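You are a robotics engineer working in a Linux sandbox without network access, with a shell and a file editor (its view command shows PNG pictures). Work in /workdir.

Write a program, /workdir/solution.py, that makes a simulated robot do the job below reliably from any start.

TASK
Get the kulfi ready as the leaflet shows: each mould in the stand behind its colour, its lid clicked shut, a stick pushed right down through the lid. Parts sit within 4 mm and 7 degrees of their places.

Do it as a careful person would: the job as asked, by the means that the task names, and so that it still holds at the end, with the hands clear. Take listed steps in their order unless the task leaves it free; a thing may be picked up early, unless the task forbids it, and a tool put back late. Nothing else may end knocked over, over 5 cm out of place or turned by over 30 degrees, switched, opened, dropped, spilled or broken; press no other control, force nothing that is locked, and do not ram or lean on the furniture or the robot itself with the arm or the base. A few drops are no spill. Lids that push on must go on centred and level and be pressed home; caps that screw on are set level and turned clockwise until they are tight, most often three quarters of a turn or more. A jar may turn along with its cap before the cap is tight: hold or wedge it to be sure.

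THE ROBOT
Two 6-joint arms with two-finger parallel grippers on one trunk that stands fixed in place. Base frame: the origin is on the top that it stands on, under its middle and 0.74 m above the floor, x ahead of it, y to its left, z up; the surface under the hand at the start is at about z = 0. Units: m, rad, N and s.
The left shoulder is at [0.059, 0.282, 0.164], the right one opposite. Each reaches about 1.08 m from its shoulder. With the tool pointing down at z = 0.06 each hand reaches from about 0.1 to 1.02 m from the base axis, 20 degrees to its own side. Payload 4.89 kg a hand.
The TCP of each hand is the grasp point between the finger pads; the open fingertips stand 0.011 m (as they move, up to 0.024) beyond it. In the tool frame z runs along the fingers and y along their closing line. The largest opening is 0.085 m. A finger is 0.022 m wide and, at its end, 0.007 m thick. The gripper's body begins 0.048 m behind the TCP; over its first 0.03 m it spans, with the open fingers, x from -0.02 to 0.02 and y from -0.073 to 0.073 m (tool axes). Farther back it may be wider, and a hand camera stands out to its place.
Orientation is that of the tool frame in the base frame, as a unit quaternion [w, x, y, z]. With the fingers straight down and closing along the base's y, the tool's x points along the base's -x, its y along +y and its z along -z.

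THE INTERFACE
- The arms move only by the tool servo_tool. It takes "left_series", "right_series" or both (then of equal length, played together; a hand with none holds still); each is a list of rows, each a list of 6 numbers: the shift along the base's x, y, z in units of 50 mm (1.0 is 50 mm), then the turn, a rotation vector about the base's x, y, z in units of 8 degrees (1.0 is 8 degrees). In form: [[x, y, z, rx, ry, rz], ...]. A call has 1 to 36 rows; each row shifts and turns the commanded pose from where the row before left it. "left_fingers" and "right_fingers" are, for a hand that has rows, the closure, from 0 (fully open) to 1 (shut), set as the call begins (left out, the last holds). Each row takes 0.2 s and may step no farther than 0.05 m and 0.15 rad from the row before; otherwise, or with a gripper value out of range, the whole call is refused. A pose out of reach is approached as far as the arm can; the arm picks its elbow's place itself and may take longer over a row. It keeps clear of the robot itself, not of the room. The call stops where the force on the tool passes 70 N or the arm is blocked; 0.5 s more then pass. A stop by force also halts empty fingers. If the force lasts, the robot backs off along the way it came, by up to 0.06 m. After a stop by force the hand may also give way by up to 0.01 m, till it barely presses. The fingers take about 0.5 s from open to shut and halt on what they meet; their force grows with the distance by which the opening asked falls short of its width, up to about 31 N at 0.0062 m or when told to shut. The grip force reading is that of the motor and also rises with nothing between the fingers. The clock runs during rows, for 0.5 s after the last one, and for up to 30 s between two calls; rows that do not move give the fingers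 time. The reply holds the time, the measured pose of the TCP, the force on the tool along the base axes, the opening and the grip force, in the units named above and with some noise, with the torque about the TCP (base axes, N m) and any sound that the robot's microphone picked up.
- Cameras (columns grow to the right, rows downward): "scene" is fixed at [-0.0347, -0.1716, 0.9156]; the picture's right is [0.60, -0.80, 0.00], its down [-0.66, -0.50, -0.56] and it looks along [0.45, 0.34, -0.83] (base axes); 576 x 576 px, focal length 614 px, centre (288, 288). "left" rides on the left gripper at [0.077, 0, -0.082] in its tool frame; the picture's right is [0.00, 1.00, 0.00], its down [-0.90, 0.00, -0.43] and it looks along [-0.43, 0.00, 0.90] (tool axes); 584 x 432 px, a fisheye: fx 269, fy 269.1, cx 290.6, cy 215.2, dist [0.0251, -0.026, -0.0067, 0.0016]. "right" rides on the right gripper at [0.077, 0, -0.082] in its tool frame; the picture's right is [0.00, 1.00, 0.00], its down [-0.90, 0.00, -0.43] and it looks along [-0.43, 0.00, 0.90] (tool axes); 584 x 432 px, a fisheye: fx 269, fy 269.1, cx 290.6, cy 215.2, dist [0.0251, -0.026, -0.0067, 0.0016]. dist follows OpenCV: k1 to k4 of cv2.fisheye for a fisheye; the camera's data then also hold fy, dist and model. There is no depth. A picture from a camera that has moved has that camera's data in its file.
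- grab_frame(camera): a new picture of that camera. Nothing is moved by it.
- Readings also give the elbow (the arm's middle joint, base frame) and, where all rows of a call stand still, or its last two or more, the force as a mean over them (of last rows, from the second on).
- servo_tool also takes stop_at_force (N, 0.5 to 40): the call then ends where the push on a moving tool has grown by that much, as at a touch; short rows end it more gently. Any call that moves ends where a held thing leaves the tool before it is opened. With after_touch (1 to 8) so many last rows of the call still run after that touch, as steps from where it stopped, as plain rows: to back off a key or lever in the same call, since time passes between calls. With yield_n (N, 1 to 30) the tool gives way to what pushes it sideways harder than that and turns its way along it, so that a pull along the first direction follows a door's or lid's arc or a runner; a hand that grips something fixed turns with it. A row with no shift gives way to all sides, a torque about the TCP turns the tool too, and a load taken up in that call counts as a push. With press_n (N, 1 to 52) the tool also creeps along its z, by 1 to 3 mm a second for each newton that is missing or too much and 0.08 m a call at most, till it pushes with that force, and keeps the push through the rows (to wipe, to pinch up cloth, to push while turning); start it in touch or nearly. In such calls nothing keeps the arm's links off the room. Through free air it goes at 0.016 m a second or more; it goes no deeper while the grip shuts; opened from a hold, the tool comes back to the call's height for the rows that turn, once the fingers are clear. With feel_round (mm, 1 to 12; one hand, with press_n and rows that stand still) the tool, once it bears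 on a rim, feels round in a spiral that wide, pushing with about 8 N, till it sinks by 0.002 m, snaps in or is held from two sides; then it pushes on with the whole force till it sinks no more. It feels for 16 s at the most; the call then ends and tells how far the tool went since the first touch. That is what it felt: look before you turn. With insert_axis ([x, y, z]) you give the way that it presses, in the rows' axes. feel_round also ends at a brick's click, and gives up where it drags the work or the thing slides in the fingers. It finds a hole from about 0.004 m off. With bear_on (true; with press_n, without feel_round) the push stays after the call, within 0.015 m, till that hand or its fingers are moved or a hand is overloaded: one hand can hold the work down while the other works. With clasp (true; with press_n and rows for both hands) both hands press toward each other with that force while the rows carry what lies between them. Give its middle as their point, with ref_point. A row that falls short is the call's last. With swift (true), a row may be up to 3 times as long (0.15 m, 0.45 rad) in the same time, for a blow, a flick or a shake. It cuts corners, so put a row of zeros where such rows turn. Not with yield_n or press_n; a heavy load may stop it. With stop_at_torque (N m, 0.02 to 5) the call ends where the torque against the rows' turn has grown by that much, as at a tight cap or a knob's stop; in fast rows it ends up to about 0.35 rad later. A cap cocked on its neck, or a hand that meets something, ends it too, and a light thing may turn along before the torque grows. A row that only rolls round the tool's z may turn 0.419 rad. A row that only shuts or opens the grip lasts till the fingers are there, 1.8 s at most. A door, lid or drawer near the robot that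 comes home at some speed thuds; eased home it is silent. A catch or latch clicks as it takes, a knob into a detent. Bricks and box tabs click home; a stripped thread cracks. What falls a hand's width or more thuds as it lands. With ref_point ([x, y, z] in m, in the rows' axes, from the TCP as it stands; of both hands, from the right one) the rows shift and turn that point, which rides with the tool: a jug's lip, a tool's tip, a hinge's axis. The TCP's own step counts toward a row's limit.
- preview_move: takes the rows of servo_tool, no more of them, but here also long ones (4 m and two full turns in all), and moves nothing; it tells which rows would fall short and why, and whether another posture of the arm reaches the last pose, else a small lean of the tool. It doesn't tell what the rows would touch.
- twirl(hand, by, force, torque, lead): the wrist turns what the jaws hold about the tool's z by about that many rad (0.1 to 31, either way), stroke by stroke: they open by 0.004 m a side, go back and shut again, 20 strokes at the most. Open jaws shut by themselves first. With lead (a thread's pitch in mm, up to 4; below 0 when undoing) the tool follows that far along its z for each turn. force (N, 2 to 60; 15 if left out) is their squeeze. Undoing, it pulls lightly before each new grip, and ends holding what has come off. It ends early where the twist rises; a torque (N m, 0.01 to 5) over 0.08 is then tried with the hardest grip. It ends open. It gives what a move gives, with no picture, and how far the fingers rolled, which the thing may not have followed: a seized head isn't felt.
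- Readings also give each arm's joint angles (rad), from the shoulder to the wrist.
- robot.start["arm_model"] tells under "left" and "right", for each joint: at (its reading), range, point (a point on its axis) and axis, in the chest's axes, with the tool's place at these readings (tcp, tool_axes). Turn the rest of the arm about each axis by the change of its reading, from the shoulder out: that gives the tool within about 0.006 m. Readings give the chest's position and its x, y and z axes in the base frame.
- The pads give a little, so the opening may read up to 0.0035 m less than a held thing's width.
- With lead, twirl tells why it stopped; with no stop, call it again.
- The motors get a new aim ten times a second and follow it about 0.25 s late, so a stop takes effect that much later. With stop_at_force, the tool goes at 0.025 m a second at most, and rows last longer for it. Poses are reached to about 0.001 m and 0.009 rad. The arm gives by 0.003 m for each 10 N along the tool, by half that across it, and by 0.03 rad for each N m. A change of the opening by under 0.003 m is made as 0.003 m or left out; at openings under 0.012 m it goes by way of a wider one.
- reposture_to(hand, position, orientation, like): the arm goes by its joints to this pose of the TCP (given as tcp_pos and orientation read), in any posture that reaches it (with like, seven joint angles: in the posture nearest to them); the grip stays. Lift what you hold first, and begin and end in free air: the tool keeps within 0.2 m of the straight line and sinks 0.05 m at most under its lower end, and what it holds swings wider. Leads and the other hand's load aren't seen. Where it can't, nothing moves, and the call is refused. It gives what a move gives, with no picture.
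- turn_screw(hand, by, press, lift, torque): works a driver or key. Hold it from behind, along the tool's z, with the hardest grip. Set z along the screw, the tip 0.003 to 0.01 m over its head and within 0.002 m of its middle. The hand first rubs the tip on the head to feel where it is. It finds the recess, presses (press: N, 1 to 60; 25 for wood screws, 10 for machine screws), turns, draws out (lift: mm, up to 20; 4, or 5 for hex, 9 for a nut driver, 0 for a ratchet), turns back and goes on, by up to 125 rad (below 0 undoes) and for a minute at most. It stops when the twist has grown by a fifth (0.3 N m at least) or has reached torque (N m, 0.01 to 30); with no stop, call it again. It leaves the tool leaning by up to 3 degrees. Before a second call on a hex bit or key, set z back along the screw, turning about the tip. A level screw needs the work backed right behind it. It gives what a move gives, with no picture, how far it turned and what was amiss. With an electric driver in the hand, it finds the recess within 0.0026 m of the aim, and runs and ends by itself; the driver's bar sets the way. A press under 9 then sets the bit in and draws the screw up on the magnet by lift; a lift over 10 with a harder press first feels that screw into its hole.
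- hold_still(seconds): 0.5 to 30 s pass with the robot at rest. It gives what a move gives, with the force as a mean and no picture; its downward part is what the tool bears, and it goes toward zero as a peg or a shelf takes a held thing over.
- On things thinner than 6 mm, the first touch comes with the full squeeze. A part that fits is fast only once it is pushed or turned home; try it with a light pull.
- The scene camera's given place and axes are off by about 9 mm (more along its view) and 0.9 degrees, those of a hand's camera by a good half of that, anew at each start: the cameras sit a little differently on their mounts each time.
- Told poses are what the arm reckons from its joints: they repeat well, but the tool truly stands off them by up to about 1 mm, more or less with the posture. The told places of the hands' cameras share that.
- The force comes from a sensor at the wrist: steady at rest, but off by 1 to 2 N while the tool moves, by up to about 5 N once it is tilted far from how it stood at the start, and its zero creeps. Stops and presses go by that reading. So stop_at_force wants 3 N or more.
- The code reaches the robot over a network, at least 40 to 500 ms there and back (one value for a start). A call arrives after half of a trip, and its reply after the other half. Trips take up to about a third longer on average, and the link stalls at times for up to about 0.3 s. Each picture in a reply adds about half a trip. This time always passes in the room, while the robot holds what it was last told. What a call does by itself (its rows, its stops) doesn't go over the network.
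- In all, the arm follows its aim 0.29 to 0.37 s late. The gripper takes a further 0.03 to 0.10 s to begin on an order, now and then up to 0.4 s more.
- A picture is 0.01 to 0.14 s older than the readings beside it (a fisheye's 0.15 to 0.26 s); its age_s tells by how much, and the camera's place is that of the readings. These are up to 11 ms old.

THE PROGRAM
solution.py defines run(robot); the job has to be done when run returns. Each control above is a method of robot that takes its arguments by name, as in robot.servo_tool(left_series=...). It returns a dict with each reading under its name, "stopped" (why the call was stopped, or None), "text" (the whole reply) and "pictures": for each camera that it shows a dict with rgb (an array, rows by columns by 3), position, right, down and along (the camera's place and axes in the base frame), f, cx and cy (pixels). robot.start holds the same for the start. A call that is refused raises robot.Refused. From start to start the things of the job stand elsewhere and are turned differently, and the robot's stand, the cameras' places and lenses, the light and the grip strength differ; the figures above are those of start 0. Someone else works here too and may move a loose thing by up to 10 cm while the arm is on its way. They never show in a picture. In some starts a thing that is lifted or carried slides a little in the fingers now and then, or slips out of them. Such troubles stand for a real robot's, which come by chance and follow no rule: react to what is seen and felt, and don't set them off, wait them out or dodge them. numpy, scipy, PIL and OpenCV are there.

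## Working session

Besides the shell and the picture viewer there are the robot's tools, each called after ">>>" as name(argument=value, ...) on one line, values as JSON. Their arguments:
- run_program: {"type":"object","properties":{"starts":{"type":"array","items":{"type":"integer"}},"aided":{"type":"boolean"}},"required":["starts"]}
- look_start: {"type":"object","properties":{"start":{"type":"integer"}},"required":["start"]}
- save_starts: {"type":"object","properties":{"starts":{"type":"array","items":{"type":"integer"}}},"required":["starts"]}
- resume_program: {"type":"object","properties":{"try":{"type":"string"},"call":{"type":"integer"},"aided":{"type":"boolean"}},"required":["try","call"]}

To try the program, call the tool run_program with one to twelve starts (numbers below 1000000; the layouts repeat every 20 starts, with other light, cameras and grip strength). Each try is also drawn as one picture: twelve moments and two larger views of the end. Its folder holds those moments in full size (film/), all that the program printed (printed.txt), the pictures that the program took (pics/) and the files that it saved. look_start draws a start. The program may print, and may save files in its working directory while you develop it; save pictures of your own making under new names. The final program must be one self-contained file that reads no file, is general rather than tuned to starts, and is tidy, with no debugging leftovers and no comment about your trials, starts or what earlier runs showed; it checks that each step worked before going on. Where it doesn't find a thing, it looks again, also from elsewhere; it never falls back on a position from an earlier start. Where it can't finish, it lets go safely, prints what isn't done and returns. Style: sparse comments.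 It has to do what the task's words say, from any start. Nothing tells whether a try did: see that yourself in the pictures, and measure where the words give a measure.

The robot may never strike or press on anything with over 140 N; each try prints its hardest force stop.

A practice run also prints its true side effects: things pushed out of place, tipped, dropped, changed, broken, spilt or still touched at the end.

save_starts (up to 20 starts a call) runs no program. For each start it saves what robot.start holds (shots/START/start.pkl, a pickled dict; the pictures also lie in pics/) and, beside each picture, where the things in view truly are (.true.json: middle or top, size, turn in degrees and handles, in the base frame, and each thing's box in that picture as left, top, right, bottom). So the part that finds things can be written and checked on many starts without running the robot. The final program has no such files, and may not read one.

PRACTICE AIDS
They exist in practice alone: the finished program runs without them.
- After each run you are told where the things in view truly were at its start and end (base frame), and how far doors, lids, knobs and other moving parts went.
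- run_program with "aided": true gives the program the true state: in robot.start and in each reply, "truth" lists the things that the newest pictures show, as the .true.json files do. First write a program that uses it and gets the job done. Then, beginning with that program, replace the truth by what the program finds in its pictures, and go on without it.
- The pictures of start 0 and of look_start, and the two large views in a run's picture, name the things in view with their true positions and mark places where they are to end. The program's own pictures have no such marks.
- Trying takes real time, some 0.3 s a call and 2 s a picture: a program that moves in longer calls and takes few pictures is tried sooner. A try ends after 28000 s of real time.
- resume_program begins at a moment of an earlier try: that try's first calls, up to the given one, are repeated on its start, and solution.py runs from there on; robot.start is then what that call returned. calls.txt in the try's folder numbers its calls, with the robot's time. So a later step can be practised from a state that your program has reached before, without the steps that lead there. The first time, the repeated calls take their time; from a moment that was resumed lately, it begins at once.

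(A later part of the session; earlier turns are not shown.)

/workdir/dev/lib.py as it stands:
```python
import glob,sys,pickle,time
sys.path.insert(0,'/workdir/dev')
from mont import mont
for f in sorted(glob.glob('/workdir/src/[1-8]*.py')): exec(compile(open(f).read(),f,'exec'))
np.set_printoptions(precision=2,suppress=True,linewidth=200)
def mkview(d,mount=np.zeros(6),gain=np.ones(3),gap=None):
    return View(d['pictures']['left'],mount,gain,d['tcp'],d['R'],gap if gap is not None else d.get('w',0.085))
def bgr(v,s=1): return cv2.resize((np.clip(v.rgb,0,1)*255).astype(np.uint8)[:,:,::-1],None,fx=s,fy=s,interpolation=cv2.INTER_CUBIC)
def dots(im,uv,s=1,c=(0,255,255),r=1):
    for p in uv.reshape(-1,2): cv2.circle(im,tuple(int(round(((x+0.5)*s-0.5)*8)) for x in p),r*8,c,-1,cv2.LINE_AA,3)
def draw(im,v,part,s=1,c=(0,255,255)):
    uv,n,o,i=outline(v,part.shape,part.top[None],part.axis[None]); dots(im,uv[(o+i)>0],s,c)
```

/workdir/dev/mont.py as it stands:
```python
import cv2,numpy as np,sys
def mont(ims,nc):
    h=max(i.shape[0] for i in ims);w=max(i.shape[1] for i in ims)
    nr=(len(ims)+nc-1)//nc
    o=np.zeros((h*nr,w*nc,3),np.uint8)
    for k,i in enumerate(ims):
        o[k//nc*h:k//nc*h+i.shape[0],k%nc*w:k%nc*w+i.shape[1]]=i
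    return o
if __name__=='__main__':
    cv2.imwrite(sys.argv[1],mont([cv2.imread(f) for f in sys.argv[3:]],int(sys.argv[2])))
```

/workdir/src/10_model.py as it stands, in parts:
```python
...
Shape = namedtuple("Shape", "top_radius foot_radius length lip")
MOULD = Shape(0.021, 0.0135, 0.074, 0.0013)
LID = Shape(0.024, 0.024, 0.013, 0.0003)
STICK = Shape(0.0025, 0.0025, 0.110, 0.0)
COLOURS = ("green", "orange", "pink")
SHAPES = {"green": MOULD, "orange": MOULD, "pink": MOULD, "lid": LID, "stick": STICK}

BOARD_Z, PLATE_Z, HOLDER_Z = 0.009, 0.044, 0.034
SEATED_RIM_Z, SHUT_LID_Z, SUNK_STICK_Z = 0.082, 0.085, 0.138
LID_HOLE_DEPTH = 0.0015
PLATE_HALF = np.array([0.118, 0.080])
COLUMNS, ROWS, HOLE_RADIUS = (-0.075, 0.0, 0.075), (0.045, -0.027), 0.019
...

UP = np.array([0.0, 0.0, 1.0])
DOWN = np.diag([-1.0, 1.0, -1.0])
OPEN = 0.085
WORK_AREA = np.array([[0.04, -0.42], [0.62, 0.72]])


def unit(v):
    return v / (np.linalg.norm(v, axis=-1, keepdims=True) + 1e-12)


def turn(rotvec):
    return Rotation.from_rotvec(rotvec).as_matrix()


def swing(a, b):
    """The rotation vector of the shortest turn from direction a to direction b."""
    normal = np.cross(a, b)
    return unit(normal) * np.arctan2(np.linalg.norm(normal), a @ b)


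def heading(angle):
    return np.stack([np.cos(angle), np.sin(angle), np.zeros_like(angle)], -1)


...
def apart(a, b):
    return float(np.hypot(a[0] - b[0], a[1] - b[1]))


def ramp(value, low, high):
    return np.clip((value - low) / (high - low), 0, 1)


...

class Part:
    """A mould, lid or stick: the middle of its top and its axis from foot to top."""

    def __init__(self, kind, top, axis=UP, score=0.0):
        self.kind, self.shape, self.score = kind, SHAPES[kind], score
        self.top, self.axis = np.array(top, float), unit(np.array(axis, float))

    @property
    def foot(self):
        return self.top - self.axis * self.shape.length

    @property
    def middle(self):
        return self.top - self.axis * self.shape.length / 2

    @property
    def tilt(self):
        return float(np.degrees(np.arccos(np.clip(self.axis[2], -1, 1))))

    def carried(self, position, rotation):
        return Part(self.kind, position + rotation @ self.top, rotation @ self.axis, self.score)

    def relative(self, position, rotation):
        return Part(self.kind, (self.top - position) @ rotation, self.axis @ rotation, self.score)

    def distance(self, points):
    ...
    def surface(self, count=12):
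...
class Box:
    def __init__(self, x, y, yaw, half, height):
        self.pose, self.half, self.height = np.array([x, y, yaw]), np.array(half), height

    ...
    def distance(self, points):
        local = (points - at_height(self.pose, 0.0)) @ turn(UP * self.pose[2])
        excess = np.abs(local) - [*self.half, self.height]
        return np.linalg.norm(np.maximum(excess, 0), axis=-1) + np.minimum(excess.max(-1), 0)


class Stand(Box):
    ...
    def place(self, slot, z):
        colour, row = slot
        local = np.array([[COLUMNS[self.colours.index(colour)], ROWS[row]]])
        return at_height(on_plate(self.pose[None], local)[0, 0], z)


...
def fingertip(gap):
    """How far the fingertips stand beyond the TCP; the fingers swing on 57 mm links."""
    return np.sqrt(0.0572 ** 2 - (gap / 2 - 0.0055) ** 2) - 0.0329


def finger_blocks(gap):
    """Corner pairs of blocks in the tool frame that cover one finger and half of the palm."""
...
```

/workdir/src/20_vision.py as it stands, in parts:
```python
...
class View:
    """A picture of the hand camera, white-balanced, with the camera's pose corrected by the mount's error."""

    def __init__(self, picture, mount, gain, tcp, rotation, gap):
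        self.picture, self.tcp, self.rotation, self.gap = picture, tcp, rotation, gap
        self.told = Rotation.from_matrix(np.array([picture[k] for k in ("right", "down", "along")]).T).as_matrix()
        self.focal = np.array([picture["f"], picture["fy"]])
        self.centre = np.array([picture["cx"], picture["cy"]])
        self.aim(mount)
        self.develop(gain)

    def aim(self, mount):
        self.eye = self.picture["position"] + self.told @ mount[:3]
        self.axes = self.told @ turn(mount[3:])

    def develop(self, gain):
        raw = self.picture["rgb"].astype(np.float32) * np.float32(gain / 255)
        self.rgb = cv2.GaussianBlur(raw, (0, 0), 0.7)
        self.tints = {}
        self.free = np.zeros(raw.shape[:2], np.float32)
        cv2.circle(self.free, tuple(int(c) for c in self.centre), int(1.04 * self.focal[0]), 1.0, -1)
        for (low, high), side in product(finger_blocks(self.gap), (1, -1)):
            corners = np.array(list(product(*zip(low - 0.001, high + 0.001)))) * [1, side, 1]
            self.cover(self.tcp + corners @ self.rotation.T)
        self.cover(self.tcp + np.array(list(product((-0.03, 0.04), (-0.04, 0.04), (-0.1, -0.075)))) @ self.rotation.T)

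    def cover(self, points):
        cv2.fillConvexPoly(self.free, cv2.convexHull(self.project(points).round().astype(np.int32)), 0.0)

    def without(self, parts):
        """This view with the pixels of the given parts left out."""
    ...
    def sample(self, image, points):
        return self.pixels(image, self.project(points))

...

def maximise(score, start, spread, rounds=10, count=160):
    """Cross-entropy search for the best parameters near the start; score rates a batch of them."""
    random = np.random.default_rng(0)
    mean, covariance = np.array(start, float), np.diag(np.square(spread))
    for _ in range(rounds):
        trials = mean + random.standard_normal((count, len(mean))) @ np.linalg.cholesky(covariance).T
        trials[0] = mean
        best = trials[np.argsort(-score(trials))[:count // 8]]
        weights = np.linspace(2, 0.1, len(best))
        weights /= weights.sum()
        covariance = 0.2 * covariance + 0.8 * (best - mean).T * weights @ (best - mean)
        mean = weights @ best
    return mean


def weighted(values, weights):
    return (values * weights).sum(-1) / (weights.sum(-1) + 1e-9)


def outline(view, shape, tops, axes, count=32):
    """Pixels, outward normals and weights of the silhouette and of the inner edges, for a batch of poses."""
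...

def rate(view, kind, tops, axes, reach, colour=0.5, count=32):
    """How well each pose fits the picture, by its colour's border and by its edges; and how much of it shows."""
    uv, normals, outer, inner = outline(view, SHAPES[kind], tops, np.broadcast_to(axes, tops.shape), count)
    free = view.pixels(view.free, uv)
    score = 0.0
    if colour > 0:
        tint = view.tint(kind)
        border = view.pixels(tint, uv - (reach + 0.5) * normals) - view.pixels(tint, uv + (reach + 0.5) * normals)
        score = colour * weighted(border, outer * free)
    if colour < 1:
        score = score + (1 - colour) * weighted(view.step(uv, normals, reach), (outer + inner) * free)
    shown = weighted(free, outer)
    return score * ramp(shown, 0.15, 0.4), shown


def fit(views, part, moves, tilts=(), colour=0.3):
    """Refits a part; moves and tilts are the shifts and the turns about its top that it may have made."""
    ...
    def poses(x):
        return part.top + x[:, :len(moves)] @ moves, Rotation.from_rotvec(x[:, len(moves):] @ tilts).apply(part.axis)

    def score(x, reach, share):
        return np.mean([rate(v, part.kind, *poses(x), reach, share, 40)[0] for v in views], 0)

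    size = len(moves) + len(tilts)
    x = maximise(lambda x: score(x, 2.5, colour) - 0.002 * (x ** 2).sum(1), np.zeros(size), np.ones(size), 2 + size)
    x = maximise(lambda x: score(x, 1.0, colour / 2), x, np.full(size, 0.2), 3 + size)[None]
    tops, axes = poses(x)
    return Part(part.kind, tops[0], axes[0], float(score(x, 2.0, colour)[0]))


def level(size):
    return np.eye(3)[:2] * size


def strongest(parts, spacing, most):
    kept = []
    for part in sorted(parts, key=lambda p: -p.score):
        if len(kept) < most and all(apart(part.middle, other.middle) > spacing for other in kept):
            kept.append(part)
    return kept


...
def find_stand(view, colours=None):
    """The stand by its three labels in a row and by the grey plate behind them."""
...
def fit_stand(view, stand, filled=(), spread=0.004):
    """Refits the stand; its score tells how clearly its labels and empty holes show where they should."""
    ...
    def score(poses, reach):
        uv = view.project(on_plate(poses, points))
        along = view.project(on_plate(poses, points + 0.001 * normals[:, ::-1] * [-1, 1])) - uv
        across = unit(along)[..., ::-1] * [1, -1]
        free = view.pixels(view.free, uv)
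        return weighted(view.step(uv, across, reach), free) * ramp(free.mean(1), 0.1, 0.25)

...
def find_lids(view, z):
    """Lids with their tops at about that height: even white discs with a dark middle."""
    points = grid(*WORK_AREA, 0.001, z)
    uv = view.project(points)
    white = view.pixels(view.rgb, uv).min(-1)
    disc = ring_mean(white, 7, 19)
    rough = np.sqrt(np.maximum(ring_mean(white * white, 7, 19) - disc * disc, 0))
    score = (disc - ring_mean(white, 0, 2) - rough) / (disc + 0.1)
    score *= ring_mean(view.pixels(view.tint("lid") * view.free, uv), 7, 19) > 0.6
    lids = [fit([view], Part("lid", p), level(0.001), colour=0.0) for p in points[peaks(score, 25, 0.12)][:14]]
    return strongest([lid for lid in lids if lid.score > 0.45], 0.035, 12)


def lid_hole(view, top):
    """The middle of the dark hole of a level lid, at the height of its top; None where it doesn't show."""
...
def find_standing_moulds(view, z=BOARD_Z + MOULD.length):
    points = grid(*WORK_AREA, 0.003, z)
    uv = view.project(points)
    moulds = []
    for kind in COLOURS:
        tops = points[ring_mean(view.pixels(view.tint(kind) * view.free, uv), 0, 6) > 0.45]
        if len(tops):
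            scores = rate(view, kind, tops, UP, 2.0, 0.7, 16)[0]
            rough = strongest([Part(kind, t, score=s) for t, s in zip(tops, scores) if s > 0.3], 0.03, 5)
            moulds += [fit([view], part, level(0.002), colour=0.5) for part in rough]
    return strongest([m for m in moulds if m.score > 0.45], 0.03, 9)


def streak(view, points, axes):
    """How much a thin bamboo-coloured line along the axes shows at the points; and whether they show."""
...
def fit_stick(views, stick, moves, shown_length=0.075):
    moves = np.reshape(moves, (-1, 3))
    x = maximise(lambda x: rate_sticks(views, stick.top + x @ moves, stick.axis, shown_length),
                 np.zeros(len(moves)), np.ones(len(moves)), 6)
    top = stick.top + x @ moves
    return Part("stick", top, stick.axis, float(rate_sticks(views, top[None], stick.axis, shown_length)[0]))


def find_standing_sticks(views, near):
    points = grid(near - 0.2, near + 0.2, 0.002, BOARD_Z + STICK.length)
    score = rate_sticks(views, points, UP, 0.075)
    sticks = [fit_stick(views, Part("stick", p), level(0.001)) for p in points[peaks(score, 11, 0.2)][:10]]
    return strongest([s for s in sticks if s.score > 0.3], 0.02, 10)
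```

```bash
cd /workdir && python3 - <<'EOF'
import re
p='src/10_model.py'; s=open(p).read()
s=s.replace('''MOULD = Shape(0.021, 0.0135, 0.074, 0.0013)
''','''MOULD = Shape(0.021, 0.0135, 0.074, 0.0013)
ABOVE_PLATE = Shape(0.021, 0.0172, 0.038, 0.0013)
''')
s=s.replace('''WORK_AREA = np.array([[0.04, -0.42], [0.62, 0.72]])
''','''ARM_BASE, WRIST_OFFSET, WRIST_LENGTH = np.array([0.06, 0.42, 0.0]), 0.137, 0.242
CAMERA = np.array([0.077, 0.0, -0.082])
WORK_AREA = np.array([[0.04, -0.42], [0.62, 0.72]])
''')
s=s.replace('''    def __init__(self, kind, top, axis=UP, score=0.0):
        self.kind, self.shape, self.score = kind, SHAPES[kind], score
''','''    def __init__(self, kind, top, axis=UP, score=0.0, shape=None):
        self.kind, self.shape, self.score = kind, shape or SHAPES[kind], score
''')
s=s.replace('''    def carried(self, position, rotation):
        return Part(self.kind, position + rotation @ self.top, rotation @ self.axis, self.score)

    def relative(self, position, rotation):
        return Part(self.kind, (self.top - position) @ rotation, self.axis @ rotation, self.score)
''','''    @property
    def floor(self):
        return float(self.surface(24)[:, 2].min())

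    def carried(self, pose):
        return Part(self.kind, pose.position + pose.rotation @ self.top, pose.rotation @ self.axis, self.score)

    def relative(self, pose):
        return Part(self.kind, (self.top - pose.position) @ pose.rotation, self.axis @ pose.rotation, self.score)
''')
s=s.replace('''class Part:
''','''class Setback(Exception):
    """A step didn't go as planned."""


class Pose(namedtuple("Pose", "position rotation")):
    def moved(self, shift):
        return Pose(self.position + shift, self.rotation)

    def at_height(self, z):
        return Pose(at_height(self.position, z), self.rotation)

    def coordinates(self):
        """Position, lean and twist; the twist is counted so that the wrist's last joint never wraps round."""
        lean = swing(-UP, self.rotation[:, 2])
        upright = turn(-lean) @ self.rotation @ DOWN
        x, y, _ = self.position - WRIST_LENGTH * self.rotation[:, 2] - ARM_BASE
        plane = np.arctan2(y, x) + np.arcsin(min(WRIST_OFFSET / np.hypot(x, y), 1))
        twist = (np.arctan2(upright[1, 0], upright[0, 0]) - plane + np.pi) % (2 * np.pi) - np.pi + plane
        return np.r_[self.position, lean, twist]

    @staticmethod
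    def of(coordinates):
        return Pose(coordinates[:3], turn(coordinates[3:6]) @ turn(UP * coordinates[6]) @ DOWN)


def pointing_down(position, yaw=0.0):
    return Pose(np.array(position, float), turn(UP * np.radians(yaw)) @ DOWN)


class Part:
''')
open(p,'w').write(s)

p='src/20_vision.py'; s=open(p).read()
s=s.replace('''    def __init__(self, picture, mount, gain, tcp, rotation, gap):
        self.picture, self.tcp, self.rotation, self.gap = picture, tcp, rotation, gap
''','''    def __init__(self, picture, mount, gain, pose, gap):
        self.picture, self.pose, self.gap = picture, pose, gap
''')
s=s.replace('''            corners = np.array(list(product(*zip(low - 0.001, high + 0.001)))) * [1, side, 1]
            self.cover(self.tcp + corners @ self.rotation.T)
        self.cover(self.tcp + np.array(list(product((-0.03, 0.04), (-0.04, 0.04), (-0.1, -0.075)))) @ self.rotation.T)
''','''            corners = np.array(list(product(*zip(low - 0.001, high + 0.001)))) * [1, side, 1]
            self.cover(self.pose.position + corners @ self.pose.rotation.T)
        body = np.array(list(product((-0.03, 0.04), (-0.04, 0.04), (-0.1, -0.075))))
        self.cover(self.pose.position + body @ self.pose.rotation.T)
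''')
s=s.replace('''def rate(view, kind, tops, axes, reach, colour=0.5, count=32):
    """How well each pose fits the picture, by its colour's border and by its edges; and how much of it shows."""
    uv, normals, outer, inner = outline(view, SHAPES[kind], tops, np.broadcast_to(axes, tops.shape), count)
''','''def rate(view, kind, shape, tops, axes, reach, colour=0.5, count=32):
    """How well each pose fits the picture, by its colour's border and by its edges."""
    uv, normals, outer, inner = outline(view, shape, tops, np.broadcast_to(axes, tops.shape), count)
''')
s=s.replace('''    shown = weighted(free, outer)
    return score * ramp(shown, 0.15, 0.4), shown
''','''    return score * ramp(weighted(free, outer), 0.15, 0.4)
''')
s=s.replace('''    def score(x, reach, share):
        return np.mean([rate(v, part.kind, *poses(x), reach, share, 40)[0] for v in views], 0)

    size = len(moves) + len(tilts)
    x = maximise(lambda x: score(x, 2.5, colour) - 0.002 * (x ** 2).sum(1), np.zeros(size), np.ones(size), 2 + size)
    x = maximise(lambda x: score(x, 1.0, colour / 2), x, np.full(size, 0.2), 3 + size)[None]
    tops, axes = poses(x)
    return Part(part.kind, tops[0], axes[0], float(score(x, 2.0, colour)[0]))
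''','''    def scores(x, reach, share):
        return np.array([rate(v, part.kind, part.shape, *poses(x), reach, share, 40) for v in views])

    size = len(moves) + len(tilts)
    x = maximise(lambda x: scores(x, 2.5, colour).mean(0) - 0.002 * (x ** 2).sum(1),
                 np.zeros(size), np.ones(size), 2 + size)
    x = maximise(lambda x: scores(x, 1.0, colour / 2).mean(0), x, np.full(size, 0.2), 3 + size)[None]
    tops, axes = poses(x)
    return Part(part.kind, tops[0], axes[0], float(scores(x, 2.0, colour).min()), part.shape)
''')
s=s.replace("scores = rate(view, kind, tops, UP, 2.0, 0.7, 16)[0]","scores = rate(view, kind, MOULD, tops, UP, 2.0, 0.7, 16)")
s=s.replace('''def maximise(''','''def white_balance(rgb):
    """The gain that makes the palest things in a picture grey."""
    pixels = rgb.reshape(-1, 3).astype(float)
    pixels = pixels[(pixels.max(1) < 250) & (pixels.min(1) > 20)]
    white = pixels[pixels[:, 2] >= np.percentile(pixels[:, 2], 95)].mean(0)
    return white.mean() / white


def maximise(''')
s=s.replace("if lid.score > 0.45], 0.035, 12)","if lid.score > 0.6], 0.035, 12)")
s=s.replace("if s.score > 0.3], 0.02, 10)","if s.score > 0.38], 0.02, 10)")
s+='''

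def stick_end(view, stick):
    """The direction from the camera to the middle of the rounded foot of a stick in the hand; None if unseen."""
    drops = np.arange(0.045, 0.17, 0.00025)
    line = stick.top - drops[:, None] * stick.axis
    side = unit(np.cross(line - view.eye, stick.axis))
    spread = np.linspace(-0.008, 0.008, 33)
    near = (drops > 0.05) & (drops < 0.085)
    trials = [line + side * (offset * (drops[:, None] - 0.012) / 0.098 + shift)
              for offset in spread for shift in (-0.001, 0, 0.001)]
    ridges = [streak(view, points[near][::8], stick.axis)[0].mean() for points in trials]
    line = trials[int(np.argmax(ridges))]
    if max(ridges) < 0.25:
        return None
    ridge, free = streak(view, line, stick.axis)
    end = np.argmax(np.cumsum((ridge - 0.4 * np.median(ridge[near])) * free))
    reach = 0.007
    colours = view.sample(view.rgb, line)
    inside, outside = (colours[(drops > drops[end] + a) & (drops < drops[end] + b)] for a, b in
                       ((-0.02, -reach), (reach, 0.012)))
    window = np.abs(drops - drops[end]) < reach
    if len(inside) and len(outside):
        inside, outside = inside.mean(0), outside.mean(0)
        share = np.clip((colours[window] - outside) @ (inside - outside) / ((inside - outside) ** 2).sum(), 0, 1)
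        end = min(np.argmax(window) + int(share.sum()), len(drops) - 1)
    sight = unit(line[end] - view.eye)
    back = unit(stick.axis - sight * (stick.axis @ sight))
    return unit(line[end] + back * END_RADIUS - view.eye)
'''
open(p,'w').write(s)
p='src/10_model.py'; s=open(p).read()
s=s.replace("LID_HOLE_DEPTH = 0.0015\n","LID_HOLE_DEPTH, END_RADIUS = 0.0015, 0.002\n")
open(p,'w').write(s)
p='dev/lib.py'; s=open(p).read()
s=s.replace("mount,gain,d['tcp'],d['R'],gap","mount,gain,Pose(d['tcp'],d['R']),gap")
open(p,'w').write(s)
EOF
cat > dev/t8.py <<'EOF'
from lib import *
log=pickle.load(open('runs/004_start0/log.pkl','rb'))
mount=np.r_[np.array([3.519,-1.286,1.947])*1e-3,np.radians([0.033,0.054,0.459])]
gain=white_balance(log[0]['pictures']['left']['rgb']); print(gain, [(i,d['tag']) for i,d in enumerate(log)])
gain=np.ones(3)
for k in (21,22,23,24):
    v=mkview(log[k],mount,gain)
    held=Part('stick',[0,0,0.002],[0,0,-1]).carried(v.pose)
    t0=time.time(); ray=stick_end(v,held); 
    c=held.foot+UP*0.0025
    p=v.eye+ray*(c[2]-v.eye[2])/ray[2]
    print(k,log[k]['tag'],(p-c)*1e3,c*1e3,time.time()-t0, lid_hole(v,np.array([0.3755,0.2728,0.085])))
EOF
python3 dev/t8.py
```

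```text
[0.94 1.   1.06] [(0, 'pre'), (1, 'at'), (2, 'grip'), (3, 'lift'), (4, 'over'), (5, 'over2'), (6, 'in'), (7, 'left'), (8, 'left'), (9, 'prelid'), (10, 'atlid'), (11, 'grip'), (12, 'lift'), (13, 'over'), (14, 'over2'), (15, 'touch'), (16, 'pressed'), (17, 'left'), (18, 'prestick'), (19, 'atstick'), (20, 'grip'), (21, 'lift'), (22, 'over'), (23, 'over2'), (24, 'touch'), (25, 'pressed'), (26, 'left')]
21 lift [11.34 -2.1   0.  ] [427.4   29.22  60.2 ] 0.046649932861328125 [0.38 0.27 0.09]
22 over [ 0.61 -0.01  0.  ] [375.97 272.98 120.  ] 0.031759023666381836 [0.38 0.27 0.08]
23 over2 [-4.61  0.93  0.  ] [375.92 272.88  90.8 ] 0.030518054962158203 [0.38 0.27 0.08]
24 touch [-1.87  0.7   0.  ] [376.12 272.48  83.4 ] 0.029910802841186523 [0.38 0.27 0.08]
```

```bash
cd /workdir && python3 - <<'EOF'
p='src/20_vision.py'; s=open(p).read()
s=s[:s.index('def stick_end')]+'''def stick_end(view, stick):
    """The direction from the camera to the middle of the rounded foot of a stick in the hand; None if unseen."""
    step = 0.00025
    drops = np.arange(0.055, 0.16, step)[:, None]
    side = unit(np.cross(stick.top - view.eye, stick.axis))
    slants = np.linspace(-0.06, 0.06, 25)[:, None, None]
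    lines = stick.top - drops * stick.axis + side * slants * (drops - 0.012)
    yellow = view.rgb[..., 0] - view.rgb[..., 2]
    flanks = np.minimum(*(view.sample(yellow, lines + sign * 0.006 * side) for sign in (1, -1)))
    ridges = view.sample(yellow, lines) - np.maximum(flanks, 0)
    best = ridges[:, :160].mean(1).argmax()
    line, ridge = lines[best], ridges[best]
    bright = np.median(ridge[:120])
    if bright < 0.04:
        return None
    end = np.cumsum(ridge - 0.5 * bright).argmax()
    start = max(end - 60, 0)
    end = start + np.cumsum(ridge[start:end + 40] - 0.5 * np.median(ridge[start:end + 1])).argmax()
    sight = unit(line[end] - view.eye)
    back = unit(stick.axis - sight * (stick.axis @ sight))
    return unit(line[end] + back * END_RADIUS - view.eye)
'''
open(p,'w').write(s)
EOF
sed -i 's/^gain=np.ones(3)$//' dev/t8.py; python3 dev/t8.py
cat > src/30_arm.py <<'EOF'


# ---------------------------------------------------------------- the arm

def between(start, goals, step, angle):
    """Poses from the start through the goals, no farther apart than the step and the angle."""
    poses, last = [], start.coordinates()
    for goal in goals:
        change = goal.coordinates() - last
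        turning = np.linalg.norm(change[3:6]) + abs(change[6])
        count = int(np.ceil(max(np.linalg.norm(change[:3]) / step, turning / angle, 1)))
        poses += [Pose.of(last + change * (k + 1) / count) for k in range(count)]
        last = last + change
    return poses


class Arm:
    """One arm: pose is where it was last told to be, measured is where it says that it is."""

    def __init__(self, robot, side):
        self.robot, self.side = robot, side
        self.read(robot.start)
        self.pose, self.gap = self.measured, OPEN
        self.snapped = False

    def read(self, reply):
        w, x, y, z = reply[f"{self.side}_orientation"]
        self.measured = Pose(np.array(reply[f"{self.side}_tcp_pos"], float), Rotation.from_quat([x, y, z, w]).as_matrix())
        self.width = reply[f"{self.side}_grip_width"]
        self.force = np.array(reply[f"{self.side}_contact_force"], float)

    def rows(self, poses):
        rows = []
        for a, b in zip([self.pose, *poses], poses):
            turned = Rotation.from_matrix(b.rotation @ a.rotation.T).as_rotvec(degrees=True)
            rows.append(np.r_[(b.position - a.position) / 0.05, turned / 8].tolist())
        return rows

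    def can_follow(self, goals):
        rows = self.rows(between(self.pose, goals, 0.09, 0.4))
        try:
            reply = self.robot.preview_move(**{f"{self.side}_series": rows})
        except self.robot.Refused:
            return False
        return f"{self.side} hand would fall short" not in reply

    def play(self, poses, **options):
        """Runs through the poses; returns why the arm stopped early, or None."""
        for first in range(0, len(poses), 36):
            batch = poses[first:first + 36]
            reply = self.robot.servo_tool(**{f"{self.side}_series": self.rows(batch),
                                             f"{self.side}_fingers": 1 - self.gap / OPEN}, **options)
            self.read(reply)
            self.snapped |= "snap" in str(reply.get("heard"))
            self.pose = self.measured if reply["stopped"] else batch[-1]
            if reply["stopped"]:
                return reply["stopped"]
        return None

    def move(self, goals, step=0.04):
        """Moves through free air, with a short rest at each goal."""
        poses, start = [], self.pose
        for goal in goals:
            poses += between(start, [goal], step, 0.13) + [goal]
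            start = goal
        stopped = self.play(poses + [start])
        if stopped:
            raise Setback(stopped)
        miss = self.measured.position - self.pose.position
        slant = Rotation.from_matrix(self.measured.rotation @ self.pose.rotation.T).magnitude()
        self.pose = self.pose.moved(miss / 3) if np.linalg.norm(miss) < 0.0015 and slant < 0.012 else self.measured
        if np.linalg.norm(miss) > 0.008:
            raise Setback("the arm fell short")

    def feel(self, goal, force):
        """Moves slowly to the goal; returns whether it met that force on the way."""
        stopped = self.play(between(self.pose, [goal], 0.005, 0.03) + [goal], stop_at_force=force)
        if stopped and "as much as was asked" not in stopped:
            raise Setback(stopped)
        return bool(stopped)

    def push(self, force):
        """Leans on what the tool touches with about that force, by the arm's own give, and eases off again."""
        start = self.measured
        goal = start.moved(-UP * force / STIFFNESS)
        self.play(between(self.pose, [goal], 0.002, 0.1) + [goal] * 2)
        reached, felt = self.measured, self.force[2]
        self.play([reached.moved(UP * 0.0005)] * 2)
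        return reached, felt

    def fingers(self, gap):
        self.gap = gap
        self.play([self.pose] * 4)
EOF
cat > src/40_room.py <<'EOF'


# ---------------------------------------------------------------- what stands where, and ways past it

Grasp = namedtuple("Grasp", "closing lean gap")


def hand_balls(gap):
    """Middles, in the tool frame, and radii of balls that cover the hand, its camera and the wrist."""
    points = np.array([p for low, high in finger_blocks(gap) for p in
                       product(*(np.linspace(a, b, int((b - a) / 0.014) + 2) for a, b in zip(low, high)))])
    balls = np.array([[*CAMERA, 0.024], [0.045, 0, -0.1, 0.025], [0, 0, -0.11, 0.044], [0, 0, -0.155, 0.046],
                      [0, 0, -0.2, 0.055], [0, 0, -WRIST_LENGTH, 0.075]])
    return np.r_[points, points * [1, -1, 1], balls[:, :3]], np.r_[np.zeros(2 * len(points)), balls[:, 3]]


def grasp_pose(part, grasp):
    """The hand's pose round a part, drawn back so far that the shut fingertips stay off the floor."""
    closing = unit(grasp.closing - part.axis * (grasp.closing @ part.axis))
    along = turn(closing * grasp.lean) @ -part.axis
    rotation = np.array([np.cross(closing, along), closing, along]).T
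    position = part.top - part.axis * GRIP_DEPTH.get(part.kind, 0.004)
    width = 2 * part.shape.top_radius
    lowest = position[2] + along[2] * fingertip(width) - 0.011 * abs(rotation[2, 0]) - grasp.gap / 2 * abs(closing[2])
    short = part.floor + FLOOR_MARGIN.get(part.kind, 0.002) - lowest
    return Pose(position - along * max(short, 0) / max(-along[2], 0.2), rotation)


def hover_over(pose, height, share):
    """A pose above the given one, set off so that the camera comes nearer to looking straight down on it."""
    return pose.moved(UP * height - share * at_height(pose.rotation @ CAMERA, 0.0))


def awkwardness(pose):
    lean, twist = np.linalg.norm(pose.coordinates()[3:6]), pose.coordinates()[6]
    return 1.5 * lean + 0.3 * abs(twist)


def cheapest(options, clearance, possible):
    """Of (cost, option) pairs, the possible one with the least cost, counting a want of clearance as cost."""
    best, lowest = None, np.inf
    for cost, option in sorted(options, key=lambda pair: pair[0]):
        if cost >= lowest:
            break
        room = clearance(option)
        cost += 200 * max(0.008 - room, 0)
        if room > 0.001 and cost < lowest and possible(option):
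            best, lowest = option, cost
    return best


class Room:
    def __init__(self):
        self.stand, self.holder, self.loose = None, None, []
        self.stage = dict.fromkeys(SLOTS, 0)
        self.leaflet_foot = np.inf

    def placed(self, slot):
        """The parts that are done in that place of the stand, from below."""
        parts = [Part(slot[0], self.stand.place(slot, SEATED_RIM_Z), shape=ABOVE_PLATE),
                 Part("lid", self.stand.place(slot, SHUT_LID_Z)), Part("stick", self.stand.place(slot, SUNK_STICK_Z))]
        return parts[:self.stage[slot]]

    def in_stand(self, besides=None):
        return [part for slot in SLOTS if slot != besides and self.stand for part in self.placed(slot)]

    def clearance(self, poses, gap, held=None, ignore=None, slot=None):
        """The least distance of the hand, and of what it holds, from everything known."""
        points, radii = hand_balls(gap)
        if held:
            points = np.r_[points, held.surface()]
            radii = np.pad(radii, (0, len(points) - len(radii)))
        points = np.concatenate([pose.position + points @ pose.rotation.T for pose in poses])
        radii = np.tile(radii, len(poses))
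        leaflet = np.maximum(0.87 * (self.leaflet_foot + LEAFLET_SLOPE * points[:, 2] - points[:, 0]),
                             points[:, 2] - LEAFLET_TOP)
        least = min((leaflet - radii).min(), (points[:, 2] - radii).min() + 0.008, 0.03)
        low = points[:, 2] - radii < 0.17
        if low.any():
            points, radii = points[low], radii[low]
            for thing in (self.stand, self.holder, *self.in_stand(slot), *self.loose):
                if thing and thing is not ignore:
                    least = min(least, (thing.distance(points) - radii).min())
        return least
EOF
python3 - <<'EOF'
p='/workdir/src/10_model.py'; s=open(p).read()
s=s.replace('''BOARD_Z, PLATE_Z''','''GRIP_DEPTH, FLOOR_MARGIN = {"lid": 0.0, "stick": 0.012}, {"lid": 0.0012, "stick": 0.0005}

BOARD_Z, PLATE_Z''',1)
s=s.replace('''UP = np.array''','''SLOTS = list(product(COLOURS, range(len(ROWS))))
LEAFLET_SLOPE, LEAFLET_TOP = 0.56, 0.29

UP = np.array''',1)
s=s.replace("OPEN = 0.085\n","OPEN, STIFFNESS = 0.085, 2900\n")
open(p,'w').write(s)
EOF
```

```text
[0.94 1.   1.06] [(0, 'pre'), (1, 'at'), (2, 'grip'), (3, 'lift'), (4, 'over'), (5, 'over2'), (6, 'in'), (7, 'left'), (8, 'left'), (9, 'prelid'), (10, 'atlid'), (11, 'grip'), (12, 'lift'), (13, 'over'), (14, 'over2'), (15, 'touch'), (16, 'pressed'), (17, 'left'), (18, 'prestick'), (19, 'atstick'), (20, 'grip'), (21, 'lift'), (22, 'over'), (23, 'over2'), (24, 'touch'), (25, 'pressed'), (26, 'left')]
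21 lift [12.54  0.65  0.  ] [427.4   29.22  60.2 ] 0.003143310546875 [0.38 0.27 0.09]
22 over [1.29 1.44 0.  ] [375.97 272.98 120.  ] 0.003010272979736328 [0.38 0.27 0.09]
23 over2 [0.12 2.02 0.  ] [375.92 272.88  90.8 ] 0.0025315284729003906 [0.38 0.27 0.08]
24 touch [0.22 2.01 0.  ] [376.12 272.48  83.4 ] 0.0025398731231689453 [0.38 0.27 0.08]
```

```bash
cd /workdir && python3 - <<'EOF'
p='src/20_vision.py'; s=open(p).read()
s=s.replace('''    sight = unit(line[end] - view.eye)
    back = unit(stick.axis - sight * (stick.axis @ sight))
    return unit(line[end] + back * END_RADIUS - view.eye)
''','''    offsets = np.linspace(-0.007, 0.007, 57)
    blue = view.sample(view.rgb[..., 2], line[max(end - 100, 0):max(end - 40, 1), None] + offsets[:, None] * side).mean(0)
    shade = np.clip(min(blue[0], blue[-1]) - blue, 0, 0.6 * (min(blue[0], blue[-1]) - blue.min()))
    tip = line[end] + side * weighted(offsets, shade)
    sight = unit(tip - view.eye)
    return unit(tip + unit(stick.axis - sight * (stick.axis @ sight)) * END_RADIUS - view.eye)
''')
open(p,'w').write(s)
EOF
python3 dev/t8.py
cat > src/50_job.py <<'EOF'


# ---------------------------------------------------------------- the job

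OVERVIEWS = [(0.29, 0.13, 0.36), (0.33, 0.33, 0.36), (0.33, -0.08, 0.36)]
CALIBRATION_TOUR = [(0.02, 0, 0.27, 0), (0, -0.02, 0.16, -90), (0, 0.02, 0.16, 80), (0, 0, 0.11, 0),
                    (0.1, 0.05, 0.2, 25), (0.1, -0.05, 0.2, -25)]
STEPS = ("mould", "lid", "stick")
SURE = {"lid": 0.55, "stick": 0.3}


class Job:
    def __init__(self, robot):
        self.robot, self.arm, self.room = robot, Arm(robot, "left"), Room()
        self.mount, self.gain = np.zeros(6), np.ones(3)
        self.held = None

    # moving and looking

    def look(self):
        picture = self.robot.grab_frame(camera="left")["pictures"]["left"]
        return View(picture, self.mount, self.gain, self.arm.measured, self.arm.width)

    def way(self, goal, height, bulge):
        start, end = self.arm.pose.at_height(height), goal.at_height(height)
        if not bulge:
            return [start, end]
        middle = Pose.of((start.coordinates() + end.coordinates()) / 2)
        return [start, middle.moved(bulge * unit(at_height(middle.position - ARM_BASE, 0.0))), end]

    def reachable(self, *goals):
        height = max(self.arm.pose.position[2], goals[0].position[2], 0.26)
        return self.arm.can_follow([*self.way(goals[0], height, 0.06), *goals])

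    def travel(self, goal, gap=None, ignore=None, slot=None, margin=0.012):
        """Up, across and down to the goal, as low as is safe."""
        self.arm.gap = self.arm.gap if gap is None else gap
        lowest = max(self.arm.pose.position[2], goal.position[2])
        for lift, bulge in product((0, 0.015, 0.03, 0.05, 0.075, 0.1, 0.14, 0.2), (0, 0.06, 0.12)):
            way = self.way(goal, lowest + lift, bulge)
            across = between(way[0], way, 0.015, 0.15)
            room = self.room.clearance(across, max(self.arm.gap, self.arm.width), self.held, ignore, slot)
            if room > margin and self.arm.can_follow([*way, goal]):
                stops = [pose for pose, last in zip([*way, goal], [self.arm.pose, *way])
                         if np.abs(pose.coordinates() - last.coordinates()).max() > 1e-4]
                return self.arm.move(stops)
        raise Setback("no clear way")

    def look_from(self, pose):
        self.travel(pose)
        return self.look()

    # finding things

    def prepare(self):
        other = Arm(self.robot, "right")
        other.move([other.pose.at_height(0.42), pointing_down((0.40, -0.27, 0.62))])
        self.arm.move([self.arm.pose.at_height(0.38)])
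        for place in OVERVIEWS:
            view = self.look_from(pointing_down(place))
            self.gain = white_balance(view.picture["rgb"])
            view.develop(self.gain)
            lids = find_lids(view, BOARD_Z + LID.length)
            if len(lids) >= 4:
                views = self.calibrate(at_height(np.median([lid.top for lid in lids], 0), 0.0))
                if views:
                    break
        else:
            raise Setback("the lids can't be seen")
        view.aim(self.mount)
        self.room.stand = fit_stand(view, find_stand(view))
        lids = find_lids(views[0], BOARD_Z + LID.length)
        sticks = find_standing_sticks([views[0], *views[-2:]], np.mean([lid.top for lid in lids], 0))
        sticks = [s for s in sticks if all(apart(s.top, lid.top) > 0.04 for lid in lids)]
        self.room.loose = lids + sticks + strongest(find_standing_moulds(view), 0.03, 6)
        if sticks:
            self.room.leaflet_foot = max(stick.top[0] for stick in sticks) + 0.04

    def calibrate(self, centre):
        views = [self.look_from(pointing_down(centre + place[:3], place[3])) for place in CALIBRATION_TOUR]
        lids = find_lids(views[0], BOARD_Z + LID.length)
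        if len(lids) < 3:
            return None
        self.mount, support = calibrate(views, lids)
        return views if min(support) >= 2 else None

    def survey(self, kind):
        view = self.look_from(pointing_down(OVERVIEWS[0]))
        room = self.room
        if kind in COLOURS:
            found = [m for m in find_standing_moulds(view) if room.stand.distance(m.foot) > 0.01]
            room.loose = [p for p in room.loose if p.kind not in COLOURS] + found
        elif kind == "lid":
            room.loose = [p for p in room.loose if p.kind != kind] + find_lids(view, BOARD_Z + LID.length)

    # picking

    def plan_grasp(self, part):
        width = 2 * part.shape.top_radius
        options = []
        for spin, lean, play in product(range(0, 360, 15), range(-45, 46, 15) if part.kind in COLOURS else (0,), (0.02, 0.011)):
            grasp = Grasp(heading(np.radians(spin)), np.radians(lean), width + play)
            options.append((awkwardness(grasp_pose(part, grasp)) + 0.6 * (play < 0.02), grasp))
        grasp = cheapest(options, lambda g: self.room.clearance([grasp_pose(part, g)], g.gap, ignore=part),
                         lambda g: self.reachable(hover_over(grasp_pose(part, g), 0.05, 0.45),
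                                                  grasp_pose(part, g).moved(UP * 0.05), grasp_pose(part, g)))
        if grasp is None:
            raise Setback(f"no way to take the {part.kind}")
        return grasp

    def refit(self, views, part, moves):
        others = [p for p in self.room.loose if p is not part]
        if part.kind == "stick":
            seen = fit_stick(views, part, moves)
        else:
            seen = fit(views, part, moves, colour=0.0 if part.kind == "lid" else 0.3)
        if seen.score < SURE.get(part.kind, 0.4):
            self.room.loose = others
            raise Setback(f"the {part.kind} isn't where it was")
        self.room.loose = others + [seen]
        return seen

    def pick(self, part):
        grasp = self.plan_grasp(part)
        pose = grasp_pose(part, grasp)
        clear = part.surface()[:, 2].max() + 0.04 - pose.position[2]
        self.travel(hover_over(pose, clear, 0.45), grasp.gap)
        above = self.look()
        part = self.refit([above], part, level(0.003))
        pose = grasp_pose(part, grasp)
        self.travel(pose.moved(UP * (clear - 0.008)), margin=0.003)
        if self.arm.feel(pose, 5):
            raise Setback("something is in the fingers' way")
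        part = self.refit([above, self.look()], part, np.eye(3) * 0.001)
        pose = grasp_pose(part, grasp)
        if np.linalg.norm(pose.position - self.arm.measured.position) > 0.0012:
            self.arm.feel(pose, 5)
        self.arm.fingers(0.0)
        if abs(self.arm.width - 2 * part.shape.top_radius) > 0.003:
            raise Setback(f"the fingers didn't shut on the {part.kind}")
        self.room.loose.remove(part)
        self.held = part.relative(self.arm.measured)
        self.held.top[1] = 0.0
        if part.kind == "stick":
            self.arm.move([self.arm.pose.moved(UP * 0.04)], 0.012)

    # placing

    def holding(self, top, rotation):
        """The hand's pose that puts the top of the held part there, upright, with the least turn from that rotation."""
        rotation = turn(swing(rotation @ self.held.axis, UP)) @ rotation
        return Pose(top - rotation @ self.held.top, rotation)

    def plan_placing(self, top, slot, height, share):
        upright = self.holding(top, DOWN).rotation
        poses = [self.holding(top, turn(UP * np.radians(yaw)) @ upright) for yaw in range(0, 360, 15)]
        gap = self.arm.width + 0.014
        pose = cheapest([(awkwardness(p), p) for p in poses], lambda p: self.room.clearance([p], gap, slot=slot),
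                        lambda p: self.reachable(hover_over(p, height, share), p.moved(UP * height), p))
        if pose is None:
            raise Setback(f"no way to put the {self.held.kind} in")
        return pose

    def check_hold(self, view):
        """Sees how the part now sits in the fingers."""
        x, y, z = view.pose.rotation.T
        part = self.held.carried(view.pose)
        seen = fit([view], part, [x * 0.002, z * 0.002], [y * 0.05], 0.0 if part.kind == "lid" else 0.3)
        self.held = seen.relative(view.pose)
        return seen

    def release(self, height):
        self.arm.fingers(self.arm.width + 0.014)
        self.held = None
        self.arm.move([self.arm.pose.moved(UP * height)], 0.02)

    def seat_mould(self, slot):
        room = self.room
        pose = self.plan_placing(room.stand.place(slot, SEATED_RIM_Z), slot, 0.06, 0.0)
        view = self.look_from(pose.moved(UP * 0.06))
        mould = self.check_hold(view)
        filled = [s for s in SLOTS if room.stage[s]]
        stand = fit_stand(view.without([mould, *room.in_stand()]), room.stand, filled)
        if stand.score < 0.35:
            raise Setback("the stand isn't where it was")
        room.stand = stand
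        pose = self.holding(stand.place(slot, SEATED_RIM_Z), pose.rotation)
        self.travel(pose.moved(UP * 0.046), margin=0.003)
        self.arm.feel(pose.moved(-UP * 0.006), 5)
        if self.held.carried(self.arm.measured).top[2] > SEATED_RIM_Z + 0.008:
            raise Setback("the mould doesn't go into the stand")
        self.release(0.045)
        view = self.look_from(hover_over(pose, 0.055, 0.45))
        seen = fit([view], Part(slot[0], stand.place(slot, SEATED_RIM_Z), shape=ABOVE_PLATE), level(0.002))
        if seen.score < 0.35 or apart(seen.top, stand.place(slot, 0)) > 0.004:
            raise Setback("the mould doesn't stand in its place")

    def press(self, top, slot):
        """Brings the shut fingertips down on what has its top there; returns the height at which they touch."""
        poses = [pointing_down(top + UP * fingertip(0.0), yaw) for yaw in range(0, 360, 15)]
        pose = cheapest([(awkwardness(p), p) for p in poses], lambda p: self.room.clearance([p], 0.0, slot=slot),
                        lambda p: self.reachable(p.moved(UP * 0.02), p))
        if pose is None:
            raise Setback("no way to press")
        self.arm.fingers(0.0)
        self.travel(pose.moved(UP * 0.012), slot=slot, margin=0.003)
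        if not self.arm.feel(pose.moved(-UP * 0.02), 5):
            raise Setback("there is nothing to press")
        return self.arm.measured.position[2] - fingertip(0.0)

    def shut_lid(self, slot):
        room = self.room
        pose = self.plan_placing(room.stand.place(slot, SHUT_LID_Z), slot, 0.035, 0.55)
        view = self.look_from(hover_over(pose, 0.035, 0.55))
        lid = self.check_hold(view)
        mould = fit([view.without([lid])], room.placed(slot)[0], level(0.002))
        if mould.score < 0.35:
            raise Setback("the mould isn't where it was")
        top = at_height(mould.top, SHUT_LID_Z)
        pose = self.holding(top, pose.rotation)
        self.travel(pose.moved(UP * 0.018), margin=0.003)
        self.arm.snapped = False
        self.arm.feel(pose.moved(-UP * 0.006), 5)
        if self.held.carried(self.arm.measured).top[2] > SHUT_LID_Z + 0.006:
            raise Setback("the lid doesn't go over the rim")
        self.arm.push(14)
        self.release(0.03)
        if not self.arm.snapped:
            self.press(top, slot)
            for force in (28, 40, 54):
                self.arm.push(force)
                if self.arm.snapped:
                    break
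            else:
                raise Setback("the lid doesn't click")
            self.arm.move([self.arm.pose.moved(UP * 0.02)])

    def sink_stick(self, slot):
        room = self.room
        reach = SUNK_STICK_Z - STICK.length
        height = SHUT_LID_Z + 0.025 - reach
        pose = self.plan_placing(room.stand.place(slot, SUNK_STICK_Z), slot, height, 0.0)
        view = self.look_from(pose.moved(UP * height))
        stick = self.held.carried(view.pose)
        lid = fit([view.without([stick])], room.placed(slot)[1], level(0.002), colour=0.0)
        hole = lid_hole(view, lid.top)
        if lid.score < 0.4 or hole is None:
            raise Setback("the lid isn't where it was")
        ray = stick_end(view, stick)
        pose = self.holding(at_height(hole, SUNK_STICK_Z), pose.rotation)
        self.travel(pose.moved(UP * (SHUT_LID_Z + 0.008 - reach)), margin=0.002)
        self.arm.feel(pose.moved(UP * (SHUT_LID_Z - 0.008 - reach)), 4)
        view = self.look()
        ray = stick_end(view, self.held.carried(view.pose))
        self.arm.feel(pose.moved(UP * 0.004), 25)
        self.release(0.05)
        self.press(at_height(hole, SUNK_STICK_Z), slot)
        reached, felt = self.arm.push(30)
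        if abs(reached.position[2] - fingertip(0.0) - SUNK_STICK_Z) > 0.003:
            raise Setback("the stick isn't right down")
        self.arm.move([self.arm.pose.moved(UP * 0.02)])

    def recover(self):
        if self.held and self.arm.width < 0.002:
            self.held = None
        if not self.held:
            self.arm.fingers(min(self.arm.width + 0.014, OPEN))
        self.arm.play(between(self.arm.pose, [self.arm.pose.moved(UP * 0.06)], 0.015, 0.1))

    def work(self):
        self.prepare()
        room = self.room
        for stage, slot in product(range(3), SLOTS):
            kind = STEPS[stage] if stage else slot[0]
            for attempt in range(3):
                try:
                    if not self.held:
                        if attempt:
                            self.survey(kind)
                        parts = [p for p in room.loose if p.kind == kind]
                        if not parts:
                            raise Setback(f"no {kind} is left")
                        self.pick(min(parts, key=lambda p: apart(p.top, room.stand.middle)))
                    (self.seat_mould, self.shut_lid, self.sink_stick)[stage](slot)
                    room.stage[slot] += 1
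                    break
                except Setback as why:
                    print(STEPS[stage], slot, why)
                    self.recover()
            else:
                return


def run(robot):
    job = Job(robot)
    job.work()
    job.look_from(pointing_down(OVERVIEWS[0]))
EOF
cat > src/90_dev.py <<'EOF'


# DEV LOGGING
import pickle as _pk, time as _t, functools as _ft, traceback as _tb
_LOG = open('log.txt', 'w', buffering=1); _shots = []; _state = {'truth': None, 'n': 0}
def _f(v):
    if isinstance(v, Part): return '%s[%s tilt%.1f s%.2f]' % (v.kind, _f(v.top), v.tilt if v.axis[2] > -0.5 else 180 - v.tilt, v.score)
    if isinstance(v, Stand): return 'Stand[%.1f %.1f %.1f s%.2f]' % (v.pose[0]*1e3, v.pose[1]*1e3, np.degrees(v.pose[2]), v.score)
    if isinstance(v, Pose): c = v.coordinates(); return 'P[%s lean%.0f,%.0f tw%.0f]' % (_f(v.position), *np.degrees(c[3:5]), np.degrees(c[6]))
    if isinstance(v, View): return 'V%d' % getattr(v, 'n', -1)
    if isinstance(v, Grasp): return 'G[%s %.0f %.3f]' % (np.round(v.closing, 2), np.degrees(v.lean), v.gap)
    if isinstance(v, np.ndarray): return '(' + ' '.join('%.1f' % (x * 1e3) for x in v.ravel()[:9]) + ')'
    if isinstance(v, (list, tuple)): return '[' + ', '.join(_f(x) for x in v) + ']'
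    if isinstance(v, float): return '%.4g' % v
    return str(v)
def _log(*a): print(*a, file=_LOG)
_depth = [0]
def _trace(owner, name, args=True, enter=False):
    fn = owner[name] if isinstance(owner, dict) else getattr(owner, name)
    @_ft.wraps(fn)
    def w(*a, **k):
        shown = a if isinstance(owner, dict) else a[1:]
        if enter: _log('>>', name, _f(shown), 'call', _state['n'])
        quiet = _depth[0] > 0
        if not enter: _depth[0] += 1
        t0 = _t.process_time()
        try: r = fn(*a, **k)
        except Setback as e:
            if enter: _log('!!', name, e)
            raise
        finally:
            if not enter: _depth[0] -= 1
        dt = _t.process_time() - t0
        if not quiet and (not enter or r is not None): _log('   ', name, _f(shown[:args]) if args else '', '->', _f(r), '%.1fs' % dt if dt > 0.7 else '')
        return r
    if isinstance(owner, dict): owner[name] = w
    else: setattr(owner, name, w)
for _n in [n for n in ('fit', 'fit_stand', 'fit_stick', 'lid_hole', 'stick_end', 'find_stand', 'find_lids', 'find_standing_moulds', 'find_standing_sticks', 'find_lying', 'find_loose', 'calibrate') if n in globals()]: _trace(globals(), _n, 2)
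for _n in [n for n in vars(Job) if not n.startswith('_') and n not in ('look', 'way', 'reachable', 'travel', 'look_from', 'holding', 'work', 'refit')]: _trace(Job, _n, 0, True)
class _Spy:
    def __init__(s, r): s._r = r; s.start = r.start; s.Refused = r.Refused
    def __getattr__(s, n):
        def call(**k):
            d = getattr(s._r, n)(**k); _state['n'] += 1
            if n == 'servo_tool' and 'left_series' in k:
                _log('      #%d t%.0f rows%d %s -> %s w%.1f g%.0f F%s %s %s' % (_state['n'], d['clock'], len(k['left_series']), {a: b for a, b in k.items() if not a.startswith('left_')} or '', _f(np.array(d['left_tcp_pos'])), d['left_grip_width'] * 1e3, d['left_grip_force'], d['left_contact_force'], (d['stopped'] or '')[:70], d.get('heard') or ''))
            if n == 'grab_frame': _state['truth'] = d.get('truth')
            return d
        return call
_look0 = Job.look
def _look(self):
    v = _look0(self); v.n = len(_shots)
    pic = dict(v.picture); pic['png'] = cv2.imencode('.png', pic.pop('rgb'))[1].tobytes()
    _shots.append(dict(pic=pic, tcp=v.pose.position, R=v.pose.rotation, w=v.gap, mount=self.mount, gain=self.gain, truth=_state['truth'], call=_state['n'],
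                       held=self.held and (self.held.kind, self.held.top, self.held.axis), stand=self.room.stand and self.room.stand.pose, stage=dict(self.room.stage)))
    near = sorted(_state['truth'] or [], key=lambda t: np.linalg.norm(np.array(t['centre']) - v.pose.position))[:2]
    _log('    LOOK V%d' % v.n, _f(v.pose), 'held', _f(self.held), ' | '.join('%s %s t%s z%s' % (t['name'], t['centre'], t.get('tilt'), t.get('foot_top_z')) for t in near))
    return v
Job.look = _look
_run0 = run
def run(robot):
    try: _run0(_Spy(robot))
    except BaseException: _log(_tb.format_exc()); raise
    finally: _pk.dump(_shots, open('shots.pkl', 'wb')); _log('cpu', _t.process_time())
EOF
cat > build.sh <<'EOF'
#!/bin/sh
cd /workdir
if [ "$1" = final ]; then cat src/[1-8]*.py > solution.py; else cat src/[1-9]*.py > solution.py; fi
python3 -c "import ast;ast.parse(open('/workdir/solution.py').read())" && wc -l solution.py
EOF
chmod +x build.sh; ./build.sh; cd /tmp && python3 -c "
exec(open('/workdir/solution.py').read()); print('ok')"
```

```text
[0.94 1.   1.06] [(0, 'pre'), (1, 'at'), (2, 'grip'), (3, 'lift'), (4, 'over'), (5, 'over2'), (6, 'in'), (7, 'left'), (8, 'left'), (9, 'prelid'), (10, 'atlid'), (11, 'grip'), (12, 'lift'), (13, 'over'), (14, 'over2'), (15, 'touch'), (16, 'pressed'), (17, 'left'), (18, 'prestick'), (19, 'atstick'), (20, 'grip'), (21, 'lift'), (22, 'over'), (23, 'over2'), (24, 'touch'), (25, 'pressed'), (26, 'left')]
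21 lift [12.5  -0.07  0.  ] [427.4   29.22  60.2 ] 0.003326892852783203 [0.38 0.27 0.09]
22 over [1.24 0.48 0.  ] [375.97 272.98 120.  ] 0.0030956268310546875 [0.38 0.27 0.09]
23 over2 [0.05 0.57 0.  ] [375.92 272.88  90.8 ] 0.002846240997314453 [0.38 0.27 0.08]
24 touch [ 0.11 -0.29  0.  ] [376.12 272.48  83.4 ] 0.003118753433227539 [0.38 0.27 0.08]
1140 solution.py
ok
```

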